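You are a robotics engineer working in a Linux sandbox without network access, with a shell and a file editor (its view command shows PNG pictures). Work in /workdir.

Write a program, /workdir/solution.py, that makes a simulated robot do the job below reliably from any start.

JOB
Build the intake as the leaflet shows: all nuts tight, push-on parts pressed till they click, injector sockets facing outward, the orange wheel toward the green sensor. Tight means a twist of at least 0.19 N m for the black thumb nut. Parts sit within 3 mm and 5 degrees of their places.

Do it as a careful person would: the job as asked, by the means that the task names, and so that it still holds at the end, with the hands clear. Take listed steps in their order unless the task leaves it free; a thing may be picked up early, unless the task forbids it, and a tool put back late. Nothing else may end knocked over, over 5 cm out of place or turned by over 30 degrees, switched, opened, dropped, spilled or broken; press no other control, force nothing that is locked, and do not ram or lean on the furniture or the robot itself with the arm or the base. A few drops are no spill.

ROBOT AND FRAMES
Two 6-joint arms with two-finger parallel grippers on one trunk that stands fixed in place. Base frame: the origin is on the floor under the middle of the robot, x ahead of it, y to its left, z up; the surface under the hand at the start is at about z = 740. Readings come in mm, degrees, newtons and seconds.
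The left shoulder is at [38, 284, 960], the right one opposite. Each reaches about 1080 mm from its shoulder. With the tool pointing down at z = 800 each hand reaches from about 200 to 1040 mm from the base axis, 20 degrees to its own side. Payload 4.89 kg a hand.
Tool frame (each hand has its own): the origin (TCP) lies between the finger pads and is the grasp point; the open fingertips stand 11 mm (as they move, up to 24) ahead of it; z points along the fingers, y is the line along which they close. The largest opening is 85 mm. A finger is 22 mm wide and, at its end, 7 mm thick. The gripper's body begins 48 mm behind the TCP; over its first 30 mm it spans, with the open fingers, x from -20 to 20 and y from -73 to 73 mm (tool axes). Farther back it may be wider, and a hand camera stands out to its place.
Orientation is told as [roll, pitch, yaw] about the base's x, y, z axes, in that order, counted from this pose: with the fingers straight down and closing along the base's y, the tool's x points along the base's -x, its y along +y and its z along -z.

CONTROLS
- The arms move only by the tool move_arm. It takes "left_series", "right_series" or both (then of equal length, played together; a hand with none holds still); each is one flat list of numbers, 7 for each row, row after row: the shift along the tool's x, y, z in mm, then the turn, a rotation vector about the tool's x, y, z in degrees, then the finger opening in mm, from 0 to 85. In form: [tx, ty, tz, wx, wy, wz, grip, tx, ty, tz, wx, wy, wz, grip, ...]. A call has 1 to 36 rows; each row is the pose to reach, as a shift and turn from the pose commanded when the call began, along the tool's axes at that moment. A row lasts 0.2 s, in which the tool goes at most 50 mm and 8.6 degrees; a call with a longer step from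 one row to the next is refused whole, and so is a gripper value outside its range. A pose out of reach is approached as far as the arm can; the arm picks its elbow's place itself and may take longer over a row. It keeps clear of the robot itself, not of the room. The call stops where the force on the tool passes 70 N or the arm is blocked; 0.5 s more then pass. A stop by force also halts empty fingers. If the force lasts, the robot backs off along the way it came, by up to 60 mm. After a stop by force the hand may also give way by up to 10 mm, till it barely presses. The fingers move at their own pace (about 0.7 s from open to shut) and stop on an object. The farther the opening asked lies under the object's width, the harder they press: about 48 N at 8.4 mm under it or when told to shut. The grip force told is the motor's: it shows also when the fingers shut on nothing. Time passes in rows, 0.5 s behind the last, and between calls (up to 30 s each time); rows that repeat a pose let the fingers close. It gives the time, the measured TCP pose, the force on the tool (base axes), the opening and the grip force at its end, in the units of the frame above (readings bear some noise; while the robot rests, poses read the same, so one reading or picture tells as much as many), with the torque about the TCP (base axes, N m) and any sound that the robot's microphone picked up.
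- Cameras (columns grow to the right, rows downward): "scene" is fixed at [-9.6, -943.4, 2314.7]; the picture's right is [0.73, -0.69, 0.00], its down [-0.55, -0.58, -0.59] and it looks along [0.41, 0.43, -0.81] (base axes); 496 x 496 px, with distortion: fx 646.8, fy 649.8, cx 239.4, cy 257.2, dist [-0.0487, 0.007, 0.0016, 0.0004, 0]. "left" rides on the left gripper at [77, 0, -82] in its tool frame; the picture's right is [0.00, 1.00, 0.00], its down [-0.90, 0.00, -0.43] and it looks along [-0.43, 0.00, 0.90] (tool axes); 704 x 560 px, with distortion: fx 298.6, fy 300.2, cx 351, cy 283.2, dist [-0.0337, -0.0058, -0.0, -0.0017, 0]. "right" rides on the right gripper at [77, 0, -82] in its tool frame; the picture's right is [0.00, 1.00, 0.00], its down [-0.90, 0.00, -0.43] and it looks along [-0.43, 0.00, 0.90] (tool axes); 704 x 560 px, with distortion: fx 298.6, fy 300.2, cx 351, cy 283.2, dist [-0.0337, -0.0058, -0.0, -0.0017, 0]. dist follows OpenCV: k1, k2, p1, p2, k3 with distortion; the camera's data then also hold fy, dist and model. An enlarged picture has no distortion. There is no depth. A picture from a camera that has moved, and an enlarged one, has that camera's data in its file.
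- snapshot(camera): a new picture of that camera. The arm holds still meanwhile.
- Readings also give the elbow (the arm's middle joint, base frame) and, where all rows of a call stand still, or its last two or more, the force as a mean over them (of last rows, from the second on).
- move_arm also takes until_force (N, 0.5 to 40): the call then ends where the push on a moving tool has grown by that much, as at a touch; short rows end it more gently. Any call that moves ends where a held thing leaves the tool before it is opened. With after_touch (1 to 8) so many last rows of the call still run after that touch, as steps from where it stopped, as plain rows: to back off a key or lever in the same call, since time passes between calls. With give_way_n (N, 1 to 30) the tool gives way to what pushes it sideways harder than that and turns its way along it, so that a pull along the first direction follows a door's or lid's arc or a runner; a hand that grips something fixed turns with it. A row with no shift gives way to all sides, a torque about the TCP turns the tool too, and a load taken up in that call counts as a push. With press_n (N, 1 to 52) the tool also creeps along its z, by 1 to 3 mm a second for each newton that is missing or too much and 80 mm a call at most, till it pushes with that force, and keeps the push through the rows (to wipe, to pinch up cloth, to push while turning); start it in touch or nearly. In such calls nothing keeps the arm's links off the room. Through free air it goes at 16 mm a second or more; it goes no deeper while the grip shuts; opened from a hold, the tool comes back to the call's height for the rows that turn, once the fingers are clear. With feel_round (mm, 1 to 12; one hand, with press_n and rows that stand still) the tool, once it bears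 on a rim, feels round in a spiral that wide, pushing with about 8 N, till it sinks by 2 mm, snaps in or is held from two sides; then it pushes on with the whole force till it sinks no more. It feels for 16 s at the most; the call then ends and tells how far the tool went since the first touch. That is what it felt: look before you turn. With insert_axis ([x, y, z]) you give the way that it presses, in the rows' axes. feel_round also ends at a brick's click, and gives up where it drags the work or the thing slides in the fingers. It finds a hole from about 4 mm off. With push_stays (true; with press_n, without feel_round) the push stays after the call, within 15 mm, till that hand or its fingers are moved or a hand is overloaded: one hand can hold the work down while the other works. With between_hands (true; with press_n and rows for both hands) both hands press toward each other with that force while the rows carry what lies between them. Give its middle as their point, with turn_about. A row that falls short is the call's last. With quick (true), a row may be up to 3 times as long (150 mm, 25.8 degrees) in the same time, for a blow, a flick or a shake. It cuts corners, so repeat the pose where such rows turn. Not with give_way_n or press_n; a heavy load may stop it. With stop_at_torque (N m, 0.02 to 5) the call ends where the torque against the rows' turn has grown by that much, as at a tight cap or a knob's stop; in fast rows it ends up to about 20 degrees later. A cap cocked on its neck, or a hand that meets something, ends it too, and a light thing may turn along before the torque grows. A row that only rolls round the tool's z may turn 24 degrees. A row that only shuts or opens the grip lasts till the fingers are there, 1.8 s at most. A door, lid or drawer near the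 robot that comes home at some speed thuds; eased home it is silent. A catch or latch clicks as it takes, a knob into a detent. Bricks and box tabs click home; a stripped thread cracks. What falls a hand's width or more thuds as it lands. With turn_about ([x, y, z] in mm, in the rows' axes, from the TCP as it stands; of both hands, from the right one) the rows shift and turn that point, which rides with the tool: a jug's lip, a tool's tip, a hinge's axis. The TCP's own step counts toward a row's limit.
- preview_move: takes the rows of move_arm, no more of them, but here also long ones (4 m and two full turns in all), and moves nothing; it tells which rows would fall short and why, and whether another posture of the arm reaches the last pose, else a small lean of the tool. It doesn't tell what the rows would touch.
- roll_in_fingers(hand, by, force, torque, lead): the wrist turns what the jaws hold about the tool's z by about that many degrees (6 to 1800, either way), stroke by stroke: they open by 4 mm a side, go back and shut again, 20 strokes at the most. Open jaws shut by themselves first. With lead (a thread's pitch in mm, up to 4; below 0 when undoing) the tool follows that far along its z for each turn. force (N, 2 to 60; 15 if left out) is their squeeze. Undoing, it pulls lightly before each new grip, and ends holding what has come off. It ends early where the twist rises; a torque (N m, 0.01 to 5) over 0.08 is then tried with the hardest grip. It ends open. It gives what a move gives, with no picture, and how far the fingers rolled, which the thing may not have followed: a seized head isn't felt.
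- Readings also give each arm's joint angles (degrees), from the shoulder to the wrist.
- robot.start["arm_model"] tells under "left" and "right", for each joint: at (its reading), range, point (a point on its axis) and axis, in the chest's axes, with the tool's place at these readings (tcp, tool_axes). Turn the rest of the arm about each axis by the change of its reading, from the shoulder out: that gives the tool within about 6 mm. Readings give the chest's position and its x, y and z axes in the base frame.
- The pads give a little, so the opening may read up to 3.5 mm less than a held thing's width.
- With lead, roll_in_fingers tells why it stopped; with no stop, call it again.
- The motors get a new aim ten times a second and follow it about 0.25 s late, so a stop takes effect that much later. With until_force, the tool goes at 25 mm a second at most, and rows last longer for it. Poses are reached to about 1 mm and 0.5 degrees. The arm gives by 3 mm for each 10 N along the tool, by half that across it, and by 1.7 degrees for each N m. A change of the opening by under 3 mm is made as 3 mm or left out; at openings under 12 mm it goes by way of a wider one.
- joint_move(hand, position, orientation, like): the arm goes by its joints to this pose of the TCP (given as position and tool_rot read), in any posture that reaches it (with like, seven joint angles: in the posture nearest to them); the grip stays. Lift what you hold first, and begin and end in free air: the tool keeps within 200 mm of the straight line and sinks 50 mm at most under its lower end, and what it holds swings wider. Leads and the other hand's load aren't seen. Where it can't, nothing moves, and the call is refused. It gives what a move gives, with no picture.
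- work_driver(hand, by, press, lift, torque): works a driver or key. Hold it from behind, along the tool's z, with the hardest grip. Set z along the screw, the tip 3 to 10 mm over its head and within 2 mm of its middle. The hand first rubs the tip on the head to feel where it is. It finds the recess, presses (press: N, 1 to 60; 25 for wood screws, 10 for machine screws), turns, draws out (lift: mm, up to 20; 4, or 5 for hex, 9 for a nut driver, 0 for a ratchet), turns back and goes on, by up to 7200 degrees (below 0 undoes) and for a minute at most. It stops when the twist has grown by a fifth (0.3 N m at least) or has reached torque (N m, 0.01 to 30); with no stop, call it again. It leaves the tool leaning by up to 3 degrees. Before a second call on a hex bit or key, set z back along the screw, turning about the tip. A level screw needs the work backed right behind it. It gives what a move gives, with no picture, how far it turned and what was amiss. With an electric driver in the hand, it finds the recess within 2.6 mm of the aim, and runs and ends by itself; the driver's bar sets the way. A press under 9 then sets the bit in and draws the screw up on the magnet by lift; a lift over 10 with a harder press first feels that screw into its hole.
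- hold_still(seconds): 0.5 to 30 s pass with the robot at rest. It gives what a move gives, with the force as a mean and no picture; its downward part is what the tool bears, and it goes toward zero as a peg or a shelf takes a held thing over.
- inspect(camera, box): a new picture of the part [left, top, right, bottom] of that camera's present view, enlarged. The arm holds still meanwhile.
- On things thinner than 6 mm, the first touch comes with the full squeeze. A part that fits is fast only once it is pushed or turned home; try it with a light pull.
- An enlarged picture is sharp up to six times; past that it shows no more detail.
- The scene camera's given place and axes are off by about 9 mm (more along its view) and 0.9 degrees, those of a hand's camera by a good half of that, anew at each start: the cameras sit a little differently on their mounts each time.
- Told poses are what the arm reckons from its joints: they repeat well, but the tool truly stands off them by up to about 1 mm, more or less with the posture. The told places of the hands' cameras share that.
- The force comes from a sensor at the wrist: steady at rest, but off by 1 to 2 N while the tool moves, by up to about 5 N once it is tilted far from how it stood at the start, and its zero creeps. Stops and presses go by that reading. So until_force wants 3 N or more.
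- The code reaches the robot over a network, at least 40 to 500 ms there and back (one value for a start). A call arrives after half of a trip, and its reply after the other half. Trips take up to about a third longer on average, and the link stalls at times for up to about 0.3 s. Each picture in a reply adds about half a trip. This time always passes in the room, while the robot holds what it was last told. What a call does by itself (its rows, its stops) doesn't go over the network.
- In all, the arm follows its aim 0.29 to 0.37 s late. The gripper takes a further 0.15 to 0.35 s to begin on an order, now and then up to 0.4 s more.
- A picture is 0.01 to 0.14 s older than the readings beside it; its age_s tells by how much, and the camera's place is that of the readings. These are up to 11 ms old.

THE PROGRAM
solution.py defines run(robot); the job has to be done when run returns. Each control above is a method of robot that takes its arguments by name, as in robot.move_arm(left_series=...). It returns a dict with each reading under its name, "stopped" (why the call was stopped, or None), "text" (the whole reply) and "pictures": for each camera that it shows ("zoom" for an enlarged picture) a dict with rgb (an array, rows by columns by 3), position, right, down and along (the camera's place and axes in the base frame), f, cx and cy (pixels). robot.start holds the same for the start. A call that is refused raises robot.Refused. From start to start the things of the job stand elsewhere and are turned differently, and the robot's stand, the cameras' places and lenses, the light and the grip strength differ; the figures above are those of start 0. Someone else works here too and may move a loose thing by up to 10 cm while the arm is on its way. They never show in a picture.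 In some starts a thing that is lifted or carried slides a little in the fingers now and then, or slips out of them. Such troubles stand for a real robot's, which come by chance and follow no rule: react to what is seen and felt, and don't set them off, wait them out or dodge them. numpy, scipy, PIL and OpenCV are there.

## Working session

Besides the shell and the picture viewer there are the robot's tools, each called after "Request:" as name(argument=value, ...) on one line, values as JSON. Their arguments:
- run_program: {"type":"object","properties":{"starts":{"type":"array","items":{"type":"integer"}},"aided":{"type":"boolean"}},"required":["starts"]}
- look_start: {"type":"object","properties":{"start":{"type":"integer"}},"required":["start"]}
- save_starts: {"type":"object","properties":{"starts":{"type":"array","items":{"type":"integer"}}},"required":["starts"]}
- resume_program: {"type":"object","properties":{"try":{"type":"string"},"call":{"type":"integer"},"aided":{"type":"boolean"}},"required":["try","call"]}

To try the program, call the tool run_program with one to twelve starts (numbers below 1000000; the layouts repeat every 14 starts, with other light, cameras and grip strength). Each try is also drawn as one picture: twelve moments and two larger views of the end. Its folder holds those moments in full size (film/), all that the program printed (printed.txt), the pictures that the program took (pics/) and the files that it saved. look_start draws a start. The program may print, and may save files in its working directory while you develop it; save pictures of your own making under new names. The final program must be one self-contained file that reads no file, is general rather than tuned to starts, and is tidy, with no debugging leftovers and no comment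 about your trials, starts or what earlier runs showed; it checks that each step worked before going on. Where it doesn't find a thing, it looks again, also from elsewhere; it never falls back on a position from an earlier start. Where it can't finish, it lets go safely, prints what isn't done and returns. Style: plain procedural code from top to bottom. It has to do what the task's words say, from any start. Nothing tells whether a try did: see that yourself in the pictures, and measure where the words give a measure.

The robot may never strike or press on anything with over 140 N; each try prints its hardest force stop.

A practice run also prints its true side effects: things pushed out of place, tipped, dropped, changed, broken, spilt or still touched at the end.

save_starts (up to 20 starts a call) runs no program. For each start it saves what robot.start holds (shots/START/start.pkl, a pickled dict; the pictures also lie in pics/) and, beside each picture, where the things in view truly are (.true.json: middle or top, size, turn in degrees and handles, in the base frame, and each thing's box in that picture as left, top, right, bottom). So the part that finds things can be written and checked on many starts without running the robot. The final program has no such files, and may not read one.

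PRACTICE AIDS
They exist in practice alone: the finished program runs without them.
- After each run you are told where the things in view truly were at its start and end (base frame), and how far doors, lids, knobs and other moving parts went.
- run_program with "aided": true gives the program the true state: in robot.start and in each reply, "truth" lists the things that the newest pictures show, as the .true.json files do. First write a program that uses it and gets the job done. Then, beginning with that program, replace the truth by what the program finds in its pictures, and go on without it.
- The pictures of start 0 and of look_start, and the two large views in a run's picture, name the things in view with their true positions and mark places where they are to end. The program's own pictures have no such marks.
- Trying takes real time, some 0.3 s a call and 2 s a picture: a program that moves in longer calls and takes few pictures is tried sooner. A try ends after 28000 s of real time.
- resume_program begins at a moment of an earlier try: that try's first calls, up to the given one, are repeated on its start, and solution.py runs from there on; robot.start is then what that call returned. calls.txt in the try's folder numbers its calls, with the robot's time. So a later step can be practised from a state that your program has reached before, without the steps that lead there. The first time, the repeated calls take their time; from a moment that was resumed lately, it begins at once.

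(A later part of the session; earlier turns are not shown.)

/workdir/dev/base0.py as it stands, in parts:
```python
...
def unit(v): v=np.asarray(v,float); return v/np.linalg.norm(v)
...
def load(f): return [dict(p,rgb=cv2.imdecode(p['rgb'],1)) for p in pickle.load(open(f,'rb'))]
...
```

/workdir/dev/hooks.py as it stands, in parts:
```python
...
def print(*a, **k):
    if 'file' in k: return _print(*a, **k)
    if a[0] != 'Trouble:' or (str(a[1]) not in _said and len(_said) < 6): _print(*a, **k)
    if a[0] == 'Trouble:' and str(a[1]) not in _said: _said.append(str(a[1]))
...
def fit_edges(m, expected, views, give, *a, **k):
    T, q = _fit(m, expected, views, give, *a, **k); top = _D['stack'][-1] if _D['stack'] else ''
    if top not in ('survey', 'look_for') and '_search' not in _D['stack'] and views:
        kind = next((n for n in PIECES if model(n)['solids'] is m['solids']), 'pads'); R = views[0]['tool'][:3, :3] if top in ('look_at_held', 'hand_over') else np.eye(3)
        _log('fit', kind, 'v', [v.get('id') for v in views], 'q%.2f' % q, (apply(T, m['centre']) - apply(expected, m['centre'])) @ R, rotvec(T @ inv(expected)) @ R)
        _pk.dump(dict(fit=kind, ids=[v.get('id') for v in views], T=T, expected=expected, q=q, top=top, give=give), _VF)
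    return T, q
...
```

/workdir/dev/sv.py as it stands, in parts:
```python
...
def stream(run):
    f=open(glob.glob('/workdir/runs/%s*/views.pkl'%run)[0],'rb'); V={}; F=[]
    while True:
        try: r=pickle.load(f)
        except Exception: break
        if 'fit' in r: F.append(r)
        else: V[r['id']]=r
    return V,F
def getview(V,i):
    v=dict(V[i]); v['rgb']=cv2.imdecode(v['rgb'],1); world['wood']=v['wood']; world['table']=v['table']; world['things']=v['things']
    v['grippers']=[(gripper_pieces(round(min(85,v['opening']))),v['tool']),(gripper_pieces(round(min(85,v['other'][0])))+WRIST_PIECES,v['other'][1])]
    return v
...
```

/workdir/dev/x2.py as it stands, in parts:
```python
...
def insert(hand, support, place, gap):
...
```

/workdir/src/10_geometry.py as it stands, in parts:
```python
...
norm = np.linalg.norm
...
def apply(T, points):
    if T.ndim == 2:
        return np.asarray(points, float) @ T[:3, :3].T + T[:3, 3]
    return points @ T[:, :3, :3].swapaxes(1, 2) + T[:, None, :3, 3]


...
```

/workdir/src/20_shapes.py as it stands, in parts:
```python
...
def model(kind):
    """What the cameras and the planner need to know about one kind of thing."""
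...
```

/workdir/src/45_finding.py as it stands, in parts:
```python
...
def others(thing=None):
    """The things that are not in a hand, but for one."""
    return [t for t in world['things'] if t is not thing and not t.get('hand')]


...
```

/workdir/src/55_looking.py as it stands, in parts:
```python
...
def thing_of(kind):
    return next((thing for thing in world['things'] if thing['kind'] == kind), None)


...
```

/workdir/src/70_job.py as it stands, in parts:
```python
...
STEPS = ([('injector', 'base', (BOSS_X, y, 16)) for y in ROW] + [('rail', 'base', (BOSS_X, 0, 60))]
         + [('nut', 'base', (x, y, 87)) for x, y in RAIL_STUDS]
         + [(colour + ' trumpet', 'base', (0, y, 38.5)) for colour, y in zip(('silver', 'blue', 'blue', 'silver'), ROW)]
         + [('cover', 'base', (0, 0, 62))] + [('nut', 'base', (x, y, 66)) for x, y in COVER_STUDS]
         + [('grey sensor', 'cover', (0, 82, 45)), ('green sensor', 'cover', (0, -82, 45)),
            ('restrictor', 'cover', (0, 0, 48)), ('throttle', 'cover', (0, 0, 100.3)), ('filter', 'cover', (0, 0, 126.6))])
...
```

```bash
cd /workdir && sed -n 168,296p src/40_vision.py; cat src/45_finding.py; cat dev/t_stud2.py
```

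```text
def visible_edges(m, T, view, known):
    """The edge samples of a model that a view shows."""
    eye, edges = view['camera'][:3, 3], m['edges']
    way = apply(inv(T), eye) - edges[:, 0]
    a, b, bend = ((u * v).sum(1) for u, v in ((way, edges[:, 2]), (way, edges[:, 3]), (edges[:, 2], edges[:, 3])))
    edges = edges[(a * b < 0) | ((a > 0) & (b > 0) & ((bend < 0.8) | (bend > 0.99999)))]
    edges = edges[inside(view, project(view, apply(T, edges[:, 0])), 8)]
    edges = edges[::1 + len(edges) // 900]
    for solids, at in [(m['solids'], T)] + view['grippers'] + [(model(t['kind'])['solids'], t['pose']) for t in known]:
        edges = edges[~hidden(solids, apply(inv(at) @ T, edges[:, 0]), apply(inv(at), eye))]
    return edges


def tone(view):
    if 'tone' not in view:
        view['tone'] = cv2.GaussianBlur(np.sqrt(view['rgb'].astype(np.float32)), (0, 0), 0.8)
    return view['tone']


def edge_scores(edges, poses, view, tolerance):
    """For each pose, how well the edges lie on edges of the picture that run the same way."""
    u, v = (cv2.Sobel(tone(view), -1, k, 1 - k, scale=1 / 8) for k in (1, 0))
    u, v = (cv2.transform(product, np.ones((1, 3))) for product in (u * u - v * v, 2 * u * v))
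    size = cv2.magnitude(u, v) + 1e-6
    size /= np.minimum(np.sqrt(size) / 0.4, 1)
    blur = 0.5 + tolerance * view['f'] / norm(apply(poses[0], edges[0, 0]) - view['camera'][:3, 3])
    field = cv2.GaussianBlur(cv2.merge([u / size, v / size]), (0, 0), blur).view(np.complex64)[..., 0]
    scores = []
    for batch in np.array_split(poses, 1 + len(poses) // 1000):
        points = apply(batch, edges[:, 0])
        way = (project(view, apply(batch, edges[:, 0] + 0.1 * edges[:, 1])) - project(view, points)) @ [1, 1j]
        scores.append(-(lookup(view, field, points) * way.conj() / way).real.mean(1))
    return np.concatenate(scores)


def edge_offsets(view, points, directions, reach):
    """The direction across each edge, how far along it the picture has an edge, and how clearly."""
    rays = points - view['camera'][:3, 3]
    across = unit(np.cross(directions, rays))
    pixels = project(view, points)
    normal = (project(view, points + 0.1 * across) - pixels) * 10
    scale = norm(normal, axis=1)
    normal /= scale[:, None]
    half = max(3.0, reach * np.median(scale))
    stride = max(0.5, half / 20)
    s = np.arange(-half - 2 * stride, half + 2.1 * stride, stride)
    line = pixels[:, None] + s[:, None] * normal[:, None]
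    profile = sum(cv2.remap(tone(view), (line + k * normal[:, None, ::-1] * [1, -1]).astype(np.float32), None,
                            cv2.INTER_LINEAR, borderMode=cv2.BORDER_REPLICATE) for k in (-2, 0, 2)) / 3
    slope = norm(profile[:, 2:] - profile[:, :-2], axis=2) / max(1, stride)
    before, middle, after, s = slope[:, :-2], slope[:, 1:-1], slope[:, 2:], s[2:-2]
    merit = (middle > before) * (middle >= after) * np.minimum(middle, 0.5) * np.exp(-1.5 * (s / half) ** 2)
    best = np.arange(len(points)), merit.argmax(1)
    peak = (before - after)[best] / np.minimum((before - 2 * middle + after)[best], -1e-6) / 2
    offset = s[best[1]] + stride * np.clip(peak, -1, 1)
    return across, offset / scale, np.clip(middle[best] / 0.4, 0, 1) * (merit[best] > 0.08), scale


def descend(m, T, expected, give, axes, views, edges, reaches):
    """Move a pose onto the edges in the views, held near the expected one; gives it and its quality."""
    frame = np.kron(np.eye(2), axes)
    stiffness = frame @ np.diag(np.asarray(give, float) ** -2) @ frame.T
    count = max(40, sum(len(e) for e in edges))
    for reach in reaches:
        centre = apply(T, m['centre'])
        drift = np.r_[centre - apply(expected, m['centre']), rotvec(T[:3, :3] @ expected[:3, :3].T)]
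        normal, right, quality = stiffness.copy(), -stiffness @ drift, 0
        for view, samples in zip(views, edges):
            if len(samples):
                points = apply(T, samples[:, 0])
                across, offset, strength, scale = edge_offsets(view, points, samples[:, 1] @ T[:3, :3].T, reach)
                rows = np.c_[across, np.radians(np.cross(points - centre, across))]
                weight = 700 / count * strength / (1 + (offset / np.maximum(0.4 * reach, 0.6 / scale)) ** 2)
                normal += rows.T @ (rows * weight[:, None])
                right += rows.T @ (offset * weight)
                quality += (strength * np.exp(-(offset / np.maximum(0.35, 0.9 / scale)) ** 2)).sum() / count
        step = np.linalg.solve(normal, right)
        T = pose(centre + step[:3], rot(step[3:])) @ pose(-centre) @ T
    return T, quality


def fit_edges(m, expected, views, give, known=(), axes=np.eye(3), count=0, tolerance=0.5):
    """The pose that fits the edges best, and the share of edges that it matches.

    `give` tells how far the thing may have shifted and turned, along and about `axes`. Besides the
    expected pose, `count` poses within twice that range are tried; one has to be right to the `tolerance`.
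    """
    edges = [visible_edges(m, expected, view, known) for view in views]
    starts = [expected]
    if count:
        moves = np.random.default_rng(0).uniform(-2, 2, (count, 6)) * give @ np.kron(np.eye(2), axes.T)
        centre = apply(expected, m['centre'])
        poses = pose(centre + moves[:, :3], rot(moves[:, 3:])) @ pose(-centre) @ expected
        scores = np.zeros(count)
        for view, samples in zip(views, edges):
            if len(samples) > 10:
                scores += len(samples) * edge_scores(samples[::1 + len(samples) // 120], poses, view, tolerance)
        starts += list(poses[np.argsort(-scores)[:6]])
    few = [e[::1 + len(e) // 250] for e in edges]
    rough = [descend(m, T, expected, give, axes, views, few, np.geomspace(4 * tolerance, 0.8, 4)) for T in starts]
    T = max(rough, key=lambda fit: fit[1])[0]
    edges = [visible_edges(m, T, view, known) for view in views]
    return descend(m, T, expected, give, axes, views, edges, (1, 0.7, 0.6, 0.5))


def fit_spin(m, T, view, known):
    """Turn a part about its axis till its socket or wheel lies on the edges in the view, and fit it anew."""
    mark = dict(m, edges=edge_samples(m['solids'][-1:], 0.5), centre=m['solids'][-1]['centre'] * Z)
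    T = fit_edges(mark, T, [view], (0.15, 0.15, 0.15, 0.05, 0.05, 8), known, T[:3, :3], 200, 0.4)[0]
    return fit_edges(m, T, [view], (0.2, 0.2, 0.2, 0.1, 0.1, 1.5), known, T[:3, :3])


def fit_likely(kind, expected, view, narrow, wide, known=(), axes=np.eye(3), **changes):
    """Fit a part that is likely close to the expected pose; a pose farther off has to match clearly better."""
    m, spin = dict(model(kind), **changes), 7 if kind in MARKED else 0.4
    close, far = (fit_edges(m, expected, [view], (*give, spin), known, axes, count)
                  for give, count in ((narrow, 1500), (wide, 12000)))
    T, quality = far if far[1] > close[1] + 0.1 else close
    return fit_spin(m, T, view, known) if kind in MARKED else (T, quality)


def camera_mount(view, opening, give, count):
    """Where the camera truly sits on its hand, from a picture of the finger pads."""
    pads, eye = pad_pieces(opening), view['camera']
    m = dict(solids=pads, edges=edge_samples([p for p in pads if p['radius'] > 15], 0.5), centre=CAMERA[:3, 3])
    T, quality = fit_edges(m, view['tool'], [view], (give, give, 1.8 * give, 0.25, 0.25, 0.25), (), eye[:3, :3], count)
    return inv(T) @ eye, quality
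# ---------------------------------------------------------------- finding the things

KIT = {'base': 1, 'leaflet': 1, 'cover': 1, 'holder': 1, 'rail': 1, 'blue trumpet': 2, 'filter': 1, 'injector': 4,
       'green sensor': 1, 'restrictor': 1, 'throttle': 1, 'silver trumpet': 2, 'grey sensor': 1, 'nut': 4}
LEAST_MERIT = {'base': 0.75, 'leaflet': 0.6, 'injector': 0.55, 'throttle': 0.7}
GOOD_FIT = 0.5


def find_table(views):
    """The lowest and highest x and y of the table top, as far as the views show it."""
    grid = np.stack(np.meshgrid(np.arange(250, 1400, 5.0), np.arange(-1100, 1100, 5.0), TABLE, indexing='ij'), -1)[:, :, 0]
    seen = np.array([lookup(view, shades(view), grid) for view in views])
    wood = ((seen == 0).sum(0) > 0.3 * (seen != UNSEEN).sum(0)).astype(np.uint8)
    labels = cv2.connectedComponents(cv2.morphologyEx(wood, cv2.MORPH_OPEN, np.ones((5, 5))))[1]
    top = grid[(labels > 0) & (np.bincount(labels.ravel())[labels] > 1500)][:, :2]
    return np.percentile(top, [0.2, 99.8], axis=0)


def on_table(points, margin=0):
    low, high = world['table']
    return ((points[..., :2] > low + margin) & (points[..., :2] < high - margin)).all(-1)


def others(thing=None):
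    """The things that are not in a hand, but for one."""
    return [t for t in world['things'] if t is not thing and not t.get('hand')]


def centre_of(thing):
    return apply(thing['pose'], model(thing['kind'])['centre'])


def overlap(kind, T, known):
    """How deep a thing at this pose would stand in the known things."""
    m = model(kind)
    points, centre = apply(T, m['spots']), apply(T, m['centre'])
    near = [t for t in known if norm(centre_of(t) - centre) < m['radius'] + model(t['kind'])['radius']]
    return max([depth_in(model(t['kind'])['solids'], apply(inv(t['pose']), points)).max() for t in near], default=-1)


def nearest_views(views, kind, T, count):
    """The views that show the most of a thing."""
    points = apply(T, model(kind)['spots'])
    detail = [np.mean(lookup(view, shades(view), points) != UNSEEN) * view['f'] / norm(view['camera'][:3, 3] - T[:3, 3])
              for view in views]
    return [views[i] for i in np.argsort(detail)[::-1][:count] if detail[i] > 0.05]


def on_the_table(kind, T):
    return shifted(T, (TABLE - apply(T, model(kind)['corners'])[:, 2].min()) * Z)


def at_rest(kind, T):
    """Whether a pose is one in which a thing can rest on the bare table."""
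    m = model(kind)
    ups = m['rests'][:, 2, :3]
    off = abs(angle(ups, Z) - angle(T[2, :3], Z)) if kind in ROUND else angle(ups, T[2, :3])
    return off.min() < 12 and abs(apply(T, m['corners'])[:, 2].min() - TABLE) < 1


def fit_resting(kind, T, views, known, shift):
    """Fit a thing that rests on the table and lies within about twice `shift` of a pose."""
    m, tilt = model(kind), 0.05 if abs(T[2, 2]) > 0.999 else 3 if kind == 'injector' else 0.7
    for size in (shift, max(1, shift / 4)):
        give = size, size, 0.1, tilt, tilt, min(8, 100 * size / m['radius'])
        T, quality = fit_edges(m, on_the_table(kind, T), views, give, known, count=600, tolerance=max(0.5, size / 4))
    return on_the_table(kind, T), quality


def fit_perched(kind, T, views, known, shift):
    """Fit a thing that may be tilted any way, at any height."""
    m = model(kind)
    for size in np.maximum(0.7, shift * np.array([1.6, 0.7, 0.3])):
        give = [size] * 3 + [min(12, 120 * size / m['radius'])] * 3
        T, quality = fit_edges(m, T, views, give, known, count=2500, tolerance=max(0.5, size / 2.5))
    return T, quality


def fit_leaflet(T, views):
    """Shift and turn the leaflet till the rim of its front divides the paper from the wood."""
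    slope = np.linspace(0, 1, 12)[:, None] * [152, 0, 263]
    rim = np.vstack([np.linspace(-213, 213, 24)[:, None] * Y, slope + 213 * Y, slope - 213 * Y])
    outward = np.repeat([-X, Y, -Y], [24, 12, 12], axis=0)
    for size in (90, 40, 15, 5):
        moves = np.random.default_rng(0).uniform(-size, size, (600, 3))
        poses = T @ pose(moves * [0.4, 1, 0], rot(moves[:, 2:] / 7 * Z))
        T = poses[np.argmax(sum(np.sign(gap) * BARE[lookup(view, shades(view), apply(poses, rim + gap * size * outward))].sum(1)
                                for view in views for gap in (-0.5, -0.15, 0.15, 0.5)))]
    return T


def ranked(kind, guesses, views, images, known, perched=False):
    """Fit guessed poses by their edges. Gives (merit, share of edges matched, pose) for each, the likeliest first."""
    found = []
    for T in guesses:
        best = nearest_views(views, kind, T, 3)
        if best:
            T, quality = (fit_perched if perched else fit_resting)(kind, T, best, known, 2 + model(kind)['radius'] / 35)
            depth = np.clip(overlap(kind, T, known) - 3, 0, 10)
            doubt = depth / 40 + max(0, GOOD_FIT - quality) if perched else depth / 10
            found.append((colour_scores(kind, T[None], views, images)[0] + quality - doubt, quality, T))
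    return best_first(found)


def best_first(found):
    return sorted(found, key=lambda item: -item[0])


def search(kind, views, known, rests, count):
    """Where things of a kind may lie on the table."""
    images = [unexplained(view, known) for view in views]
    guesses = colour_search(kind, views, images, on_table, rests, count, 3)
    return ranked(kind, [T for score, T in guesses if score > 0.25], views, images, known)


def search_near(thing, views, known, reach):
    """How a thing may lie on the table close to where it was, trying each way in which it can rest."""
    kind, centre = thing['kind'], centre_of(thing)
    images = [unexplained(view, known) for view in views]
    guesses = []
    for rest in model(kind)['rests']:
        count = 1 if kind in ROUND and abs(rest[2, 2]) > 0.99 else 7 if kind == 'nut' else 3
        guesses += colour_search(kind, views, images, lambda p: norm((p - centre)[:, :2], axis=1) < reach, [rest], count, count)
    least = max([0.25] + [score - 0.22 for score, _ in guesses])
    guesses = [thing['pose']] * int(at_rest(kind, thing['pose'])) + [T for score, T in guesses if score > least]
    return ranked(kind, guesses, views, images, known)


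def settled(kind, places, turns, heights):
    """The poses in which a thing, so turned and with its centre over these places, touches what lies below."""
    m = model(kind)
    poses = pose(places * [1, 1, 0], turns) @ pose(-m['centre'])
    points = apply(poses, np.vstack([m['spots'], m['tips']]))
    return shifted(poses, (np.maximum(height_at(heights, points), TABLE) - points[..., 2]).max(1)[:, None] * Z)


def best_apart(kind, poses, scores, count, per_place):
    """The poses that score best among those that differ clearly."""
    kept, scores, radius = [], scores.copy(), model(kind)['radius']
    while len(kept) < count and scores.max() > -1:
        kept.append(poses[scores.argmax()])
        crowded = same_pose(kind, np.array(kept), kept[-1], radius, 181).sum() >= per_place
        scores[same_pose(kind, poses, kept[-1], *((radius, 181) if crowded else (radius / 3, 30)))] = -1
    return np.array(kept)


def search_perched(thing, views, known, reach):
    """How a thing may lie close to where it was if it is tilted any way, or lies on other things."""
    kind, m, random = thing['kind'], model(thing['kind']), np.random.default_rng()
    heights, images = height_map(known), [discounted(view, known) for view in views]
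    count = int(np.clip(400 * (reach / m['radius']) ** 2, 6000, 30000))
    places = centre_of(thing) + random.uniform(-reach, reach, (count, 3))
    turns = Rotation.random(count).as_matrix()
    turns[::2] = rot(random.uniform(0, 360, (count, 1))[::2] * Z) @ random.choice(m['rests'], count)[::2, :3, :3]
    poses = np.concatenate([settled(kind, places[i], turns[i], heights) for i in np.array_split(range(count), 10)])
    for spread in (1, 0.8, 0.6, 0.45, 0.3, 0.2, 0.1):
        kept = best_apart(kind, poses, colour_scores(kind, poses, views, images), 80, 20)
        poses = np.repeat(kept, 40, axis=0)
        centres, moves = (poses @ np.r_[m['centre'], 1])[:, :3], random.normal(0, spread, (2, len(poses), 3))
        poses = pose(centres + moves[0] * m['radius'] / 4, rot(25 * moves[1])) @ pose(-centres) @ poses
        poses = np.concatenate([kept, poses[apply(poses, m['tips'])[..., 2].min(1) > TABLE - 3]])
    guesses = best_apart(kind, poses, colour_scores(kind, poses, views, images), 12, 6)
    return ranked(kind, [thing['pose'], *guesses], views, images, known, perched=True)
exec(open('/workdir/dev/sv.py').read().split("if __name__")[0])
cases=pickle.load(open('/workdir/data/studs.pkl','rb'))
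def moved(p,T):
    a,b=(apply(T,r) for r in p['rings']); n=p['normals']@T[:3,:3].T
    return dict(p,rings=(a,b),normals=n,offsets=p['offsets']+n@T[:3,3],centre=apply(T,p['centre']))
res={}
for c in cases:
    V={v['id']:v for v in c['views']}; views=[getview(V,v['id']) for v in c['views']]
    base=thing_of('base'); base['pose']=c['prior']; known=others(base)+[dict(kind='nut',pose=c['nut'])]; m=model('base'); at=c['at']
    def go(m,give,known,**k): return fit_edges(m,c['prior'],views,give,known,count=300)
    out={'prior':(c['prior'],0),'now':go(m,(1.2,1.2,.7,.2,.2,.3),known)}
    out['half']=(between(c['prior'],out['now'][0],.5),0)
    out['tight']=go(m,(.6,.6,.15,.05,.05,.1),known)
    out['tight2']=go(dict(m,centre=at.astype(float)),(.3,.3,.1,.1,.1,.1),known)
    out['pivot']=go(dict(m,centre=at.astype(float)),(.6,.6,.3,.3,.3,.3),known)
    E=[m['edges']]; S=list(m['solids'])
    for t in others(base):
        if not t['loose'] and t['kind'] in('cover','rail'):
            R=inv(c['prior'])@t['pose']; e=model(t['kind'])['edges']; E.append(np.concatenate([apply(R,e[:,0])[:,None],e[:,1:]@R[:3,:3].T],1)); S+=[moved(p,R) for p in model(t['kind'])['solids']]
    k2=[t for t in known if t.get('loose',1) or t['kind'] not in('cover','rail')]
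    out['compound']=go(dict(m,edges=np.concatenate(E),solids=S),(1.2,1.2,.7,.2,.2,.3),k2)
    for k,(T,q) in out.items(): res.setdefault((k,c['step']>10),[]).append(np.r_[((apply(T,at)-c['true'])*[1,1,0])@views[0]['tool'][:3,:2],q])
for k in sorted(res): r=np.array(res[k]); print(k,'mean',r.mean(0),'sd',r[:,:2].std(0),'max',abs(r[:,:2]).max(0))
```

```bash
cd /workdir && ls runs | tr '\n' ' ' | cut -c1-1500; ls -la runs/023_start50 | head -20; cat dev/sv.py | head -40
```

```text
002_start0 003_start0 005_start0 006_start0 007_start0 008_start1 008_start2 008_start3 008_start4 008_start5 008_start6 008_start7 009_start0 009_start10 009_start11 009_start12 009_start13 009_start8 009_start9 010_start0 011_start0 012_start0 013_start0 014_start0 015_start14 015_start17 015_start18 015_start19 015_start20 016_start23 016_start32 017_start15 017_start16 017_start21 017_start22 017_start24 017_start25 017_start26 017_start27 017_start28 017_start37 018_start29 018_start30 018_start31 018_start35 018_start39 018_start41 019_start31 020_start29 020_start30 020_start31 020_start35 020_start39 020_start41 021_start31 022_start45 022_start47 023_start42 023_start43 023_start44 023_start46 023_start48 023_start49 023_start50 023_start51 023_start52 023_start53 024_start11 
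total 14064
drwxr-xr-x  4 agent agent     4096 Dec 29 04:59 .
drwxr-xr-x 70 agent agent     4096 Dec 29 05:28 ..
-rw-r--r--  1 agent agent    13379 Jan  1  1970 calls.txt
-rw-r--r--  1 agent agent     6282 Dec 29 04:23 ck0.pkl
-rw-r--r--  1 agent agent     6725 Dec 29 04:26 ck1.pkl
-rw-r--r--  1 agent agent     6789 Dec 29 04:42 ck10.pkl
-rw-r--r--  1 agent agent     6792 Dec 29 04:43 ck11.pkl
-rw-r--r--  1 agent agent     6799 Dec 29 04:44 ck12.pkl
-rw-r--r--  1 agent agent     6802 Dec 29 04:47 ck13.pkl
-rw-r--r--  1 agent agent     6805 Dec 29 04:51 ck14.pkl
-rw-r--r--  1 agent agent     6812 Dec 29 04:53 ck15.pkl
-rw-r--r--  1 agent agent     6819 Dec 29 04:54 ck16.pkl
-rw-r--r--  1 agent agent     6826 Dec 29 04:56 ck17.pkl
-rw-r--r--  1 agent agent     6833 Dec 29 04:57 ck18.pkl
-rw-r--r--  1 agent agent     6728 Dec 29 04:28 ck2.pkl
-rw-r--r--  1 agent agent     6731 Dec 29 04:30 ck3.pkl
-rw-r--r--  1 agent agent     6734 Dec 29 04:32 ck4.pkl
-rw-r--r--  1 agent agent     6741 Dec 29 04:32 ck5.pkl
-rw-r--r--  1 agent agent     6760 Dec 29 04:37 ck6.pkl
# usage: sv.py run id... : show views with the fits / known things drawn
exec(open('/workdir/dev/lib.py').read())
def stream(run):
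    f=open(glob.glob('/workdir/runs/%s*/views.pkl'%run)[0],'rb'); V={}; F=[]
    while True:
        try: r=pickle.load(f)
        except Exception: break
        if 'fit' in r: F.append(r)
        else: V[r['id']]=r
    return V,F
def getview(V,i):
    v=dict(V[i]); v['rgb']=cv2.imdecode(v['rgb'],1); world['wood']=v['wood']; world['table']=v['table']; world['things']=v['things']
    v['grippers']=[(gripper_pieces(round(min(85,v['opening']))),v['tool']),(gripper_pieces(round(min(85,v['other'][0])))+WRIST_PIECES,v['other'][1])]
    return v
if __name__=='__main__':
    V,F=stream(sys.argv[1]); ims=[]
    for a in sys.argv[2:]:
        i=int(a.rstrip('rk')); v=getview(V,i); im=bright(v['rgb'],.7)
        if a[-1]=='k': im=overlay(v,[t for t in v['things'] if not t.get('hand')])
        elif a[-1]!='r':
            for f in F:
                if i in f['ids'] and f['fit']!='pads': last=f; draw(im,v,model(f['fit']),f['T'],r=9)
        cv2.putText(im,a,(5,20),0,.7,(255,0,255),2); s=min(1,560/im.shape[1]) if len(sys.argv)>4 else 1
        ims.append(cv2.resize(im,None,fx=s,fy=s,interpolation=cv2.INTER_AREA))
    sheet(ims,min(3,len(ims)) if len(ims)!=4 else 2)
```

```bash
cd /workdir && cat > dev/t_seat.py <<'P'
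# line_up fit shift versus what check_seated and the press then found
import sys; sys.path.insert(0,'dev')
exec(open('/workdir/dev/sv.py').read().split("if __name__")[0])
rows={}
cases=[]
for run in sorted(glob.glob('runs/02[0-3]_start*')+glob.glob('runs/01[78]_start*')):
    if not glob.glob(run+'/views.pkl'): continue
    V,F=stream(run[5:]); last=None
    for k,f in enumerate(F):
        if f['top']=='line_up' and f['fit'] in('base','cover'): last=f
        if f['top']=='check_seated' and last is not None and (k+1==len(F) or F[k+1]['top']!='check_seated'):
            step=V[f['ids'][0]]['step']; kind,car,at=STEPS[step]; at=np.array(at,float)
            if f['q']>.45 and V[last['ids'][0]]['step']==step and norm(f['T'][:3,3]-apply(last['T'],at))<6:
                R=V[last['ids'][0]]['tool'][:3,:3]; x=unit(R[:,0]*[1,1,0]); R=np.c_[x,np.cross(Z,x),Z]
                true=f['T'][:3,3]
                rows.setdefault((kind,car) if kind!='nut' else (kind,str(step>10)),[]).append(np.r_[(apply(last['expected'],at)-true)@R,(apply(last['T'],at)-true)@R,last['q']])
                cases.append(dict(run=run,step=step,views=[V[i] for i in last['ids']],prior=last['expected'],true=true,at=at,kind=kind,car=car,R=R,now=last['T']))
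            last=None
for k,r in rows.items():
    r=np.array(r); print('%-30s n%3d prior mean'%(k,len(r)),r[:,:3].mean(0),'sd',r[:,:3].std(0),'| fit mean',r[:,3:6].mean(0),'sd',r[:,3:6].std(0),'max',abs(r[:,3:6]).max(0),'q %.2f'%r[:,6].mean())
pickle.dump(cases,open('/tmp/seats.pkl','wb')); print(len(cases))
P
python dev/t_seat.py
```

```text
('injector', 'base')           n101 prior mean [ 0.4   0.05 -0.18] sd [0.58 0.43 0.4 ] | fit mean [-0.01 -0.02 -0.41] sd [0.13 0.17 0.19] max [0.39 0.46 0.86] q 0.59
('rail', 'base')               n 23 prior mean [-0.54 -0.04  0.69] sd [0.68 0.69 0.73] | fit mean [-0.31 -0.06  0.7 ] sd [0.3  0.58 0.46] max [0.78 1.01 1.64] q 0.61
('nut', 'False')               n 48 prior mean [0.17 0.33 0.52] sd [0.8  0.57 0.59] | fit mean [-0.4   0.11 -0.25] sd [0.32 0.25 0.33] max [0.98 0.72 0.97] q 0.60
('silver trumpet', 'base')     n 47 prior mean [ 0.07 -0.31  0.03] sd [0.72 0.62 0.62] | fit mean [ 0.07 -0.18  0.13] sd [0.22 0.26 0.17] max [0.53 0.61 0.5 ] q 0.61
('blue trumpet', 'base')       n 45 prior mean [ 0.09 -0.17  0.18] sd [0.68 0.6  0.57] | fit mean [ 0.12 -0.06  0.12] sd [0.28 0.31 0.2 ] max [0.69 0.69 0.64] q 0.63
('cover', 'base')              n 23 prior mean [-0.7  -0.03  0.23] sd [0.77 0.5  0.52] | fit mean [-0.27 -0.19  0.06] sd [0.3  0.4  0.29] max [0.71 0.79 0.44] q 0.65
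('nut', 'True')                n 42 prior mean [ 0.03  0.49 -0.55] sd [0.9  0.68 0.77] | fit mean [ 0.16  0.35 -0.24] sd [0.5  0.4  1.03] max [1.98 1.34 3.04] q 0.47
('grey sensor', 'cover')       n 22 prior mean [ 0.21  0.19 -0.3 ] sd [0.31 0.32 0.42] | fit mean [-0.04  0.16 -0.31] sd [0.18 0.12 0.21] max [0.61 0.38 0.85] q 0.55
('green sensor', 'cover')      n 21 prior mean [ 0.13  0.14 -0.31] sd [0.25 0.27 0.36] | fit mean [ 0.02  0.09 -0.44] sd [0.16 0.21 0.18] max [0.54 0.45 0.75] q 0.53
('restrictor', 'cover')        n 22 prior mean [-0.11  0.05 -0.2 ] sd [0.23 0.2  0.25] | fit mean [-0.27  0.11 -0.5 ] sd [0.16 0.14 0.28] max [0.49 0.39 1.02] q 0.48
('throttle', 'cover')          n 22 prior mean [-0.41  0.15 -0.34] sd [0.36 0.31 0.4 ] | fit mean [-0.55  0.48  0.01] sd [0.27 0.61 0.54] max [1.18 2.04 1.53] q 0.50
('filter', 'cover')            n 19 prior mean [-0.31  0.24  0.62] sd [0.58 0.2  0.36] | fit mean [-0.62  0.36 -1.32] sd [0.49 0.22 0.44] max [1.43 0.81 1.93] q 0.46
435
```

```bash
cd /workdir && cat > dev/t_seat2.py <<'P'
exec(open('/workdir/dev/sv.py').read().split("if __name__")[0])
cv2.setNumThreads(1)
cases=pickle.load(open('/tmp/seats.pkl','rb'))[int(sys.argv[1])::2]; res={}
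for c in cases:
    V={v['id']:v for v in c['views']}; views=[getview(V,v['id']) for v in c['views']]
    sup=thing_of(c['car']); sup['pose']=c['prior']; v=V[c['views'][1]['id']]
    known=others(sup)+[dict(kind=c['kind'],pose=v['tool']@views[0]['hold'])]; m=model(c['car']); at=c['at']
    out={'now':c['now']}
    for name,give in (('pivot.6',(.6,.6,.3,.3,.3,.3)),('pivot1',(1,1,.3,.25,.25,.3)),('pivot.8',(.8,.8,.2,.2,.2,.2))):
        out[name]=fit_edges(dict(m,centre=at),c['prior'],views,give,known,count=300)[0]
    for n,T in out.items(): res.setdefault((c['kind']+('2' if c['kind']=='nut' and c['step']>10 else ''),n),[]).append((apply(T,at)-c['true'])@c['R'])
pickle.dump(res,open('/tmp/res%s.pkl'%sys.argv[1],'wb'))
P
(OMP_NUM_THREADS=1 python dev/t_seat2.py 0 & OMP_NUM_THREADS=1 python dev/t_seat2.py 1; wait) && python - <<'P'
import pickle,numpy as np
np.set_printoptions(precision=2,suppress=True)
a,b=(pickle.load(open('/tmp/res%d.pkl'%k,'rb')) for k in (0,1))
for k in sorted(a):
    r=np.array(a[k]+b.get(k,[])); print('%-16s %-8s'%k,'mean',r.mean(0),'sd',r.std(0),'max',abs(r).max(0))
P
```

```text
blue trumpet     now      mean [ 0.12 -0.06  0.12] sd [0.28 0.31 0.2 ] max [0.69 0.69 0.64]
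blue trumpet     pivot.6  mean [ 0.13 -0.07  0.15] sd [0.3  0.31 0.3 ] max [0.69 0.68 0.83]
blue trumpet     pivot.8  mean [ 0.13 -0.07  0.17] sd [0.31 0.32 0.42] max [0.68 0.71 1.13]
blue trumpet     pivot1   mean [ 0.13 -0.07  0.15] sd [0.3  0.31 0.3 ] max [0.69 0.67 0.83]
cover            now      mean [-0.27 -0.19  0.06] sd [0.3  0.4  0.29] max [0.71 0.79 0.44]
cover            pivot.6  mean [-0.26 -0.17  0.15] sd [0.34 0.43 0.41] max [0.95 0.96 0.83]
cover            pivot.8  mean [-0.24 -0.2   0.19] sd [0.32 0.4  0.45] max [0.72 0.83 0.92]
cover            pivot1   mean [-0.25 -0.19  0.16] sd [0.31 0.41 0.4 ] max [0.74 0.86 0.77]
filter           now      mean [-0.62  0.36 -1.32] sd [0.49 0.22 0.44] max [1.43 0.81 1.93]
filter           pivot.6  mean [-0.36  0.21  0.17] sd [0.47 0.18 0.39] max [1.37 0.5  0.78]
filter           pivot.8  mean [-0.28  0.11  0.47] sd [0.46 0.2  0.36] max [0.9  0.47 1.13]
filter           pivot1   mean [-0.31  0.12  0.21] sd [0.46 0.23 0.38] max [1.06 0.64 0.95]
green sensor     now      mean [ 0.02  0.09 -0.44] sd [0.16 0.21 0.18] max [0.54 0.45 0.75]
green sensor     pivot.6  mean [ 0.06  0.11 -0.37] sd [0.17 0.22 0.26] max [0.49 0.54 0.8 ]
green sensor     pivot.8  mean [ 0.07  0.09 -0.35] sd [0.2  0.22 0.29] max [0.54 0.57 0.83]
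green sensor     pivot1   mean [ 0.05  0.1  -0.38] sd [0.18 0.22 0.25] max [0.53 0.54 0.78]
grey sensor      now      mean [-0.04  0.16 -0.31] sd [0.18 0.12 0.21] max [0.61 0.38 0.85]
grey sensor      pivot.6  mean [-0.02  0.17 -0.3 ] sd [0.21 0.12 0.28] max [0.53 0.36 0.74]
grey sensor      pivot.8  mean [-0.03  0.18 -0.31] sd [0.22 0.13 0.34] max [0.54 0.39 0.84]
grey sensor      pivot1   mean [-0.03  0.17 -0.31] sd [0.21 0.12 0.29] max [0.56 0.36 0.76]
injector         now      mean [-0.01 -0.02 -0.41] sd [0.13 0.17 0.19] max [0.39 0.46 0.86]
injector         pivot.6  mean [ 0.11 -0.02 -0.28] sd [0.18 0.19 0.22] max [0.64 0.41 0.77]
injector         pivot.8  mean [ 0.11 -0.03 -0.26] sd [0.21 0.19 0.29] max [0.67 0.44 0.92]
injector         pivot1   mean [ 0.05 -0.02 -0.31] sd [0.18 0.18 0.23] max [0.59 0.4  0.81]
nut              now      mean [-0.4   0.11 -0.25] sd [0.32 0.25 0.33] max [0.98 0.72 0.97]
nut              pivot.6  mean [-0.33  0.1   0.2 ] sd [0.36 0.27 0.41] max [1.02 0.8  0.99]
nut              pivot.8  mean [-0.27  0.12  0.32] sd [0.36 0.28 0.47] max [0.92 0.83 1.21]
nut              pivot1   mean [-0.37  0.09  0.17] sd [0.3  0.27 0.4 ] max [0.91 0.79 0.86]
nut2             now      mean [ 0.16  0.35 -0.24] sd [0.5  0.4  1.03] max [1.98 1.34 3.04]
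nut2             pivot.6  mean [ 0.06  0.25 -0.53] sd [0.5  0.27 0.79] max [2.05 0.77 3.45]
nut2             pivot.8  mean [ 0.16  0.28 -0.55] sd [0.51 0.34 0.78] max [1.81 1.12 3.35]
nut2             pivot1   mean [ 0.18  0.28 -0.54] sd [0.52 0.34 0.79] max [1.96 1.16 3.43]
rail             now      mean [-0.31 -0.06  0.7 ] sd [0.3  0.58 0.46] max [0.78 1.01 1.64]
rail             pivot.6  mean [-0.36 -0.06  0.7 ] sd [0.34 0.56 0.49] max [0.91 1.02 1.76]
rail             pivot.8  mean [-0.33 -0.04  0.7 ] sd [0.35 0.59 0.56] max [0.86 1.   1.77]
rail             pivot1   mean [-0.32 -0.06  0.7 ] sd [0.33 0.57 0.49] max [0.81 1.   1.74]
restrictor       now      mean [-0.27  0.11 -0.5 ] sd [0.16 0.14 0.28] max [0.49 0.39 1.02]
restrictor       pivot.6  mean [-0.2   0.1  -0.25] sd [0.17 0.13 0.25] max [0.46 0.35 0.59]
restrictor       pivot.8  mean [-0.2   0.11 -0.23] sd [0.17 0.13 0.25] max [0.46 0.36 0.58]
restrictor       pivot1   mean [-0.2   0.11 -0.26] sd [0.17 0.13 0.24] max [0.46 0.36 0.6 ]
silver trumpet   now      mean [ 0.07 -0.18  0.13] sd [0.22 0.26 0.17] max [0.53 0.61 0.5 ]
silver trumpet   pivot.6  mean [ 0.09 -0.18  0.1 ] sd [0.29 0.25 0.35] max [1.16 0.66 1.22]
silver trumpet   pivot.8  mean [ 0.09 -0.17  0.07] sd [0.31 0.26 0.46] max [1.13 0.66 1.2 ]
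silver trumpet   pivot1   mean [ 0.09 -0.17  0.1 ] sd [0.27 0.25 0.33] max [0.92 0.61 1.02]
throttle         now      mean [-0.55  0.48  0.01] sd [0.27 0.61 0.54] max [1.18 2.04 1.53]
throttle         pivot.6  mean [-0.51  0.45 -0.24] sd [0.25 0.43 0.33] max [0.89 1.47 0.92]
throttle         pivot.8  mean [-0.53  0.43 -0.29] sd [0.26 0.54 0.36] max [1.07 1.96 1.05]
throttle         pivot1   mean [-0.55  0.47 -0.24] sd [0.28 0.51 0.32] max [1.14 1.83 0.92]
```

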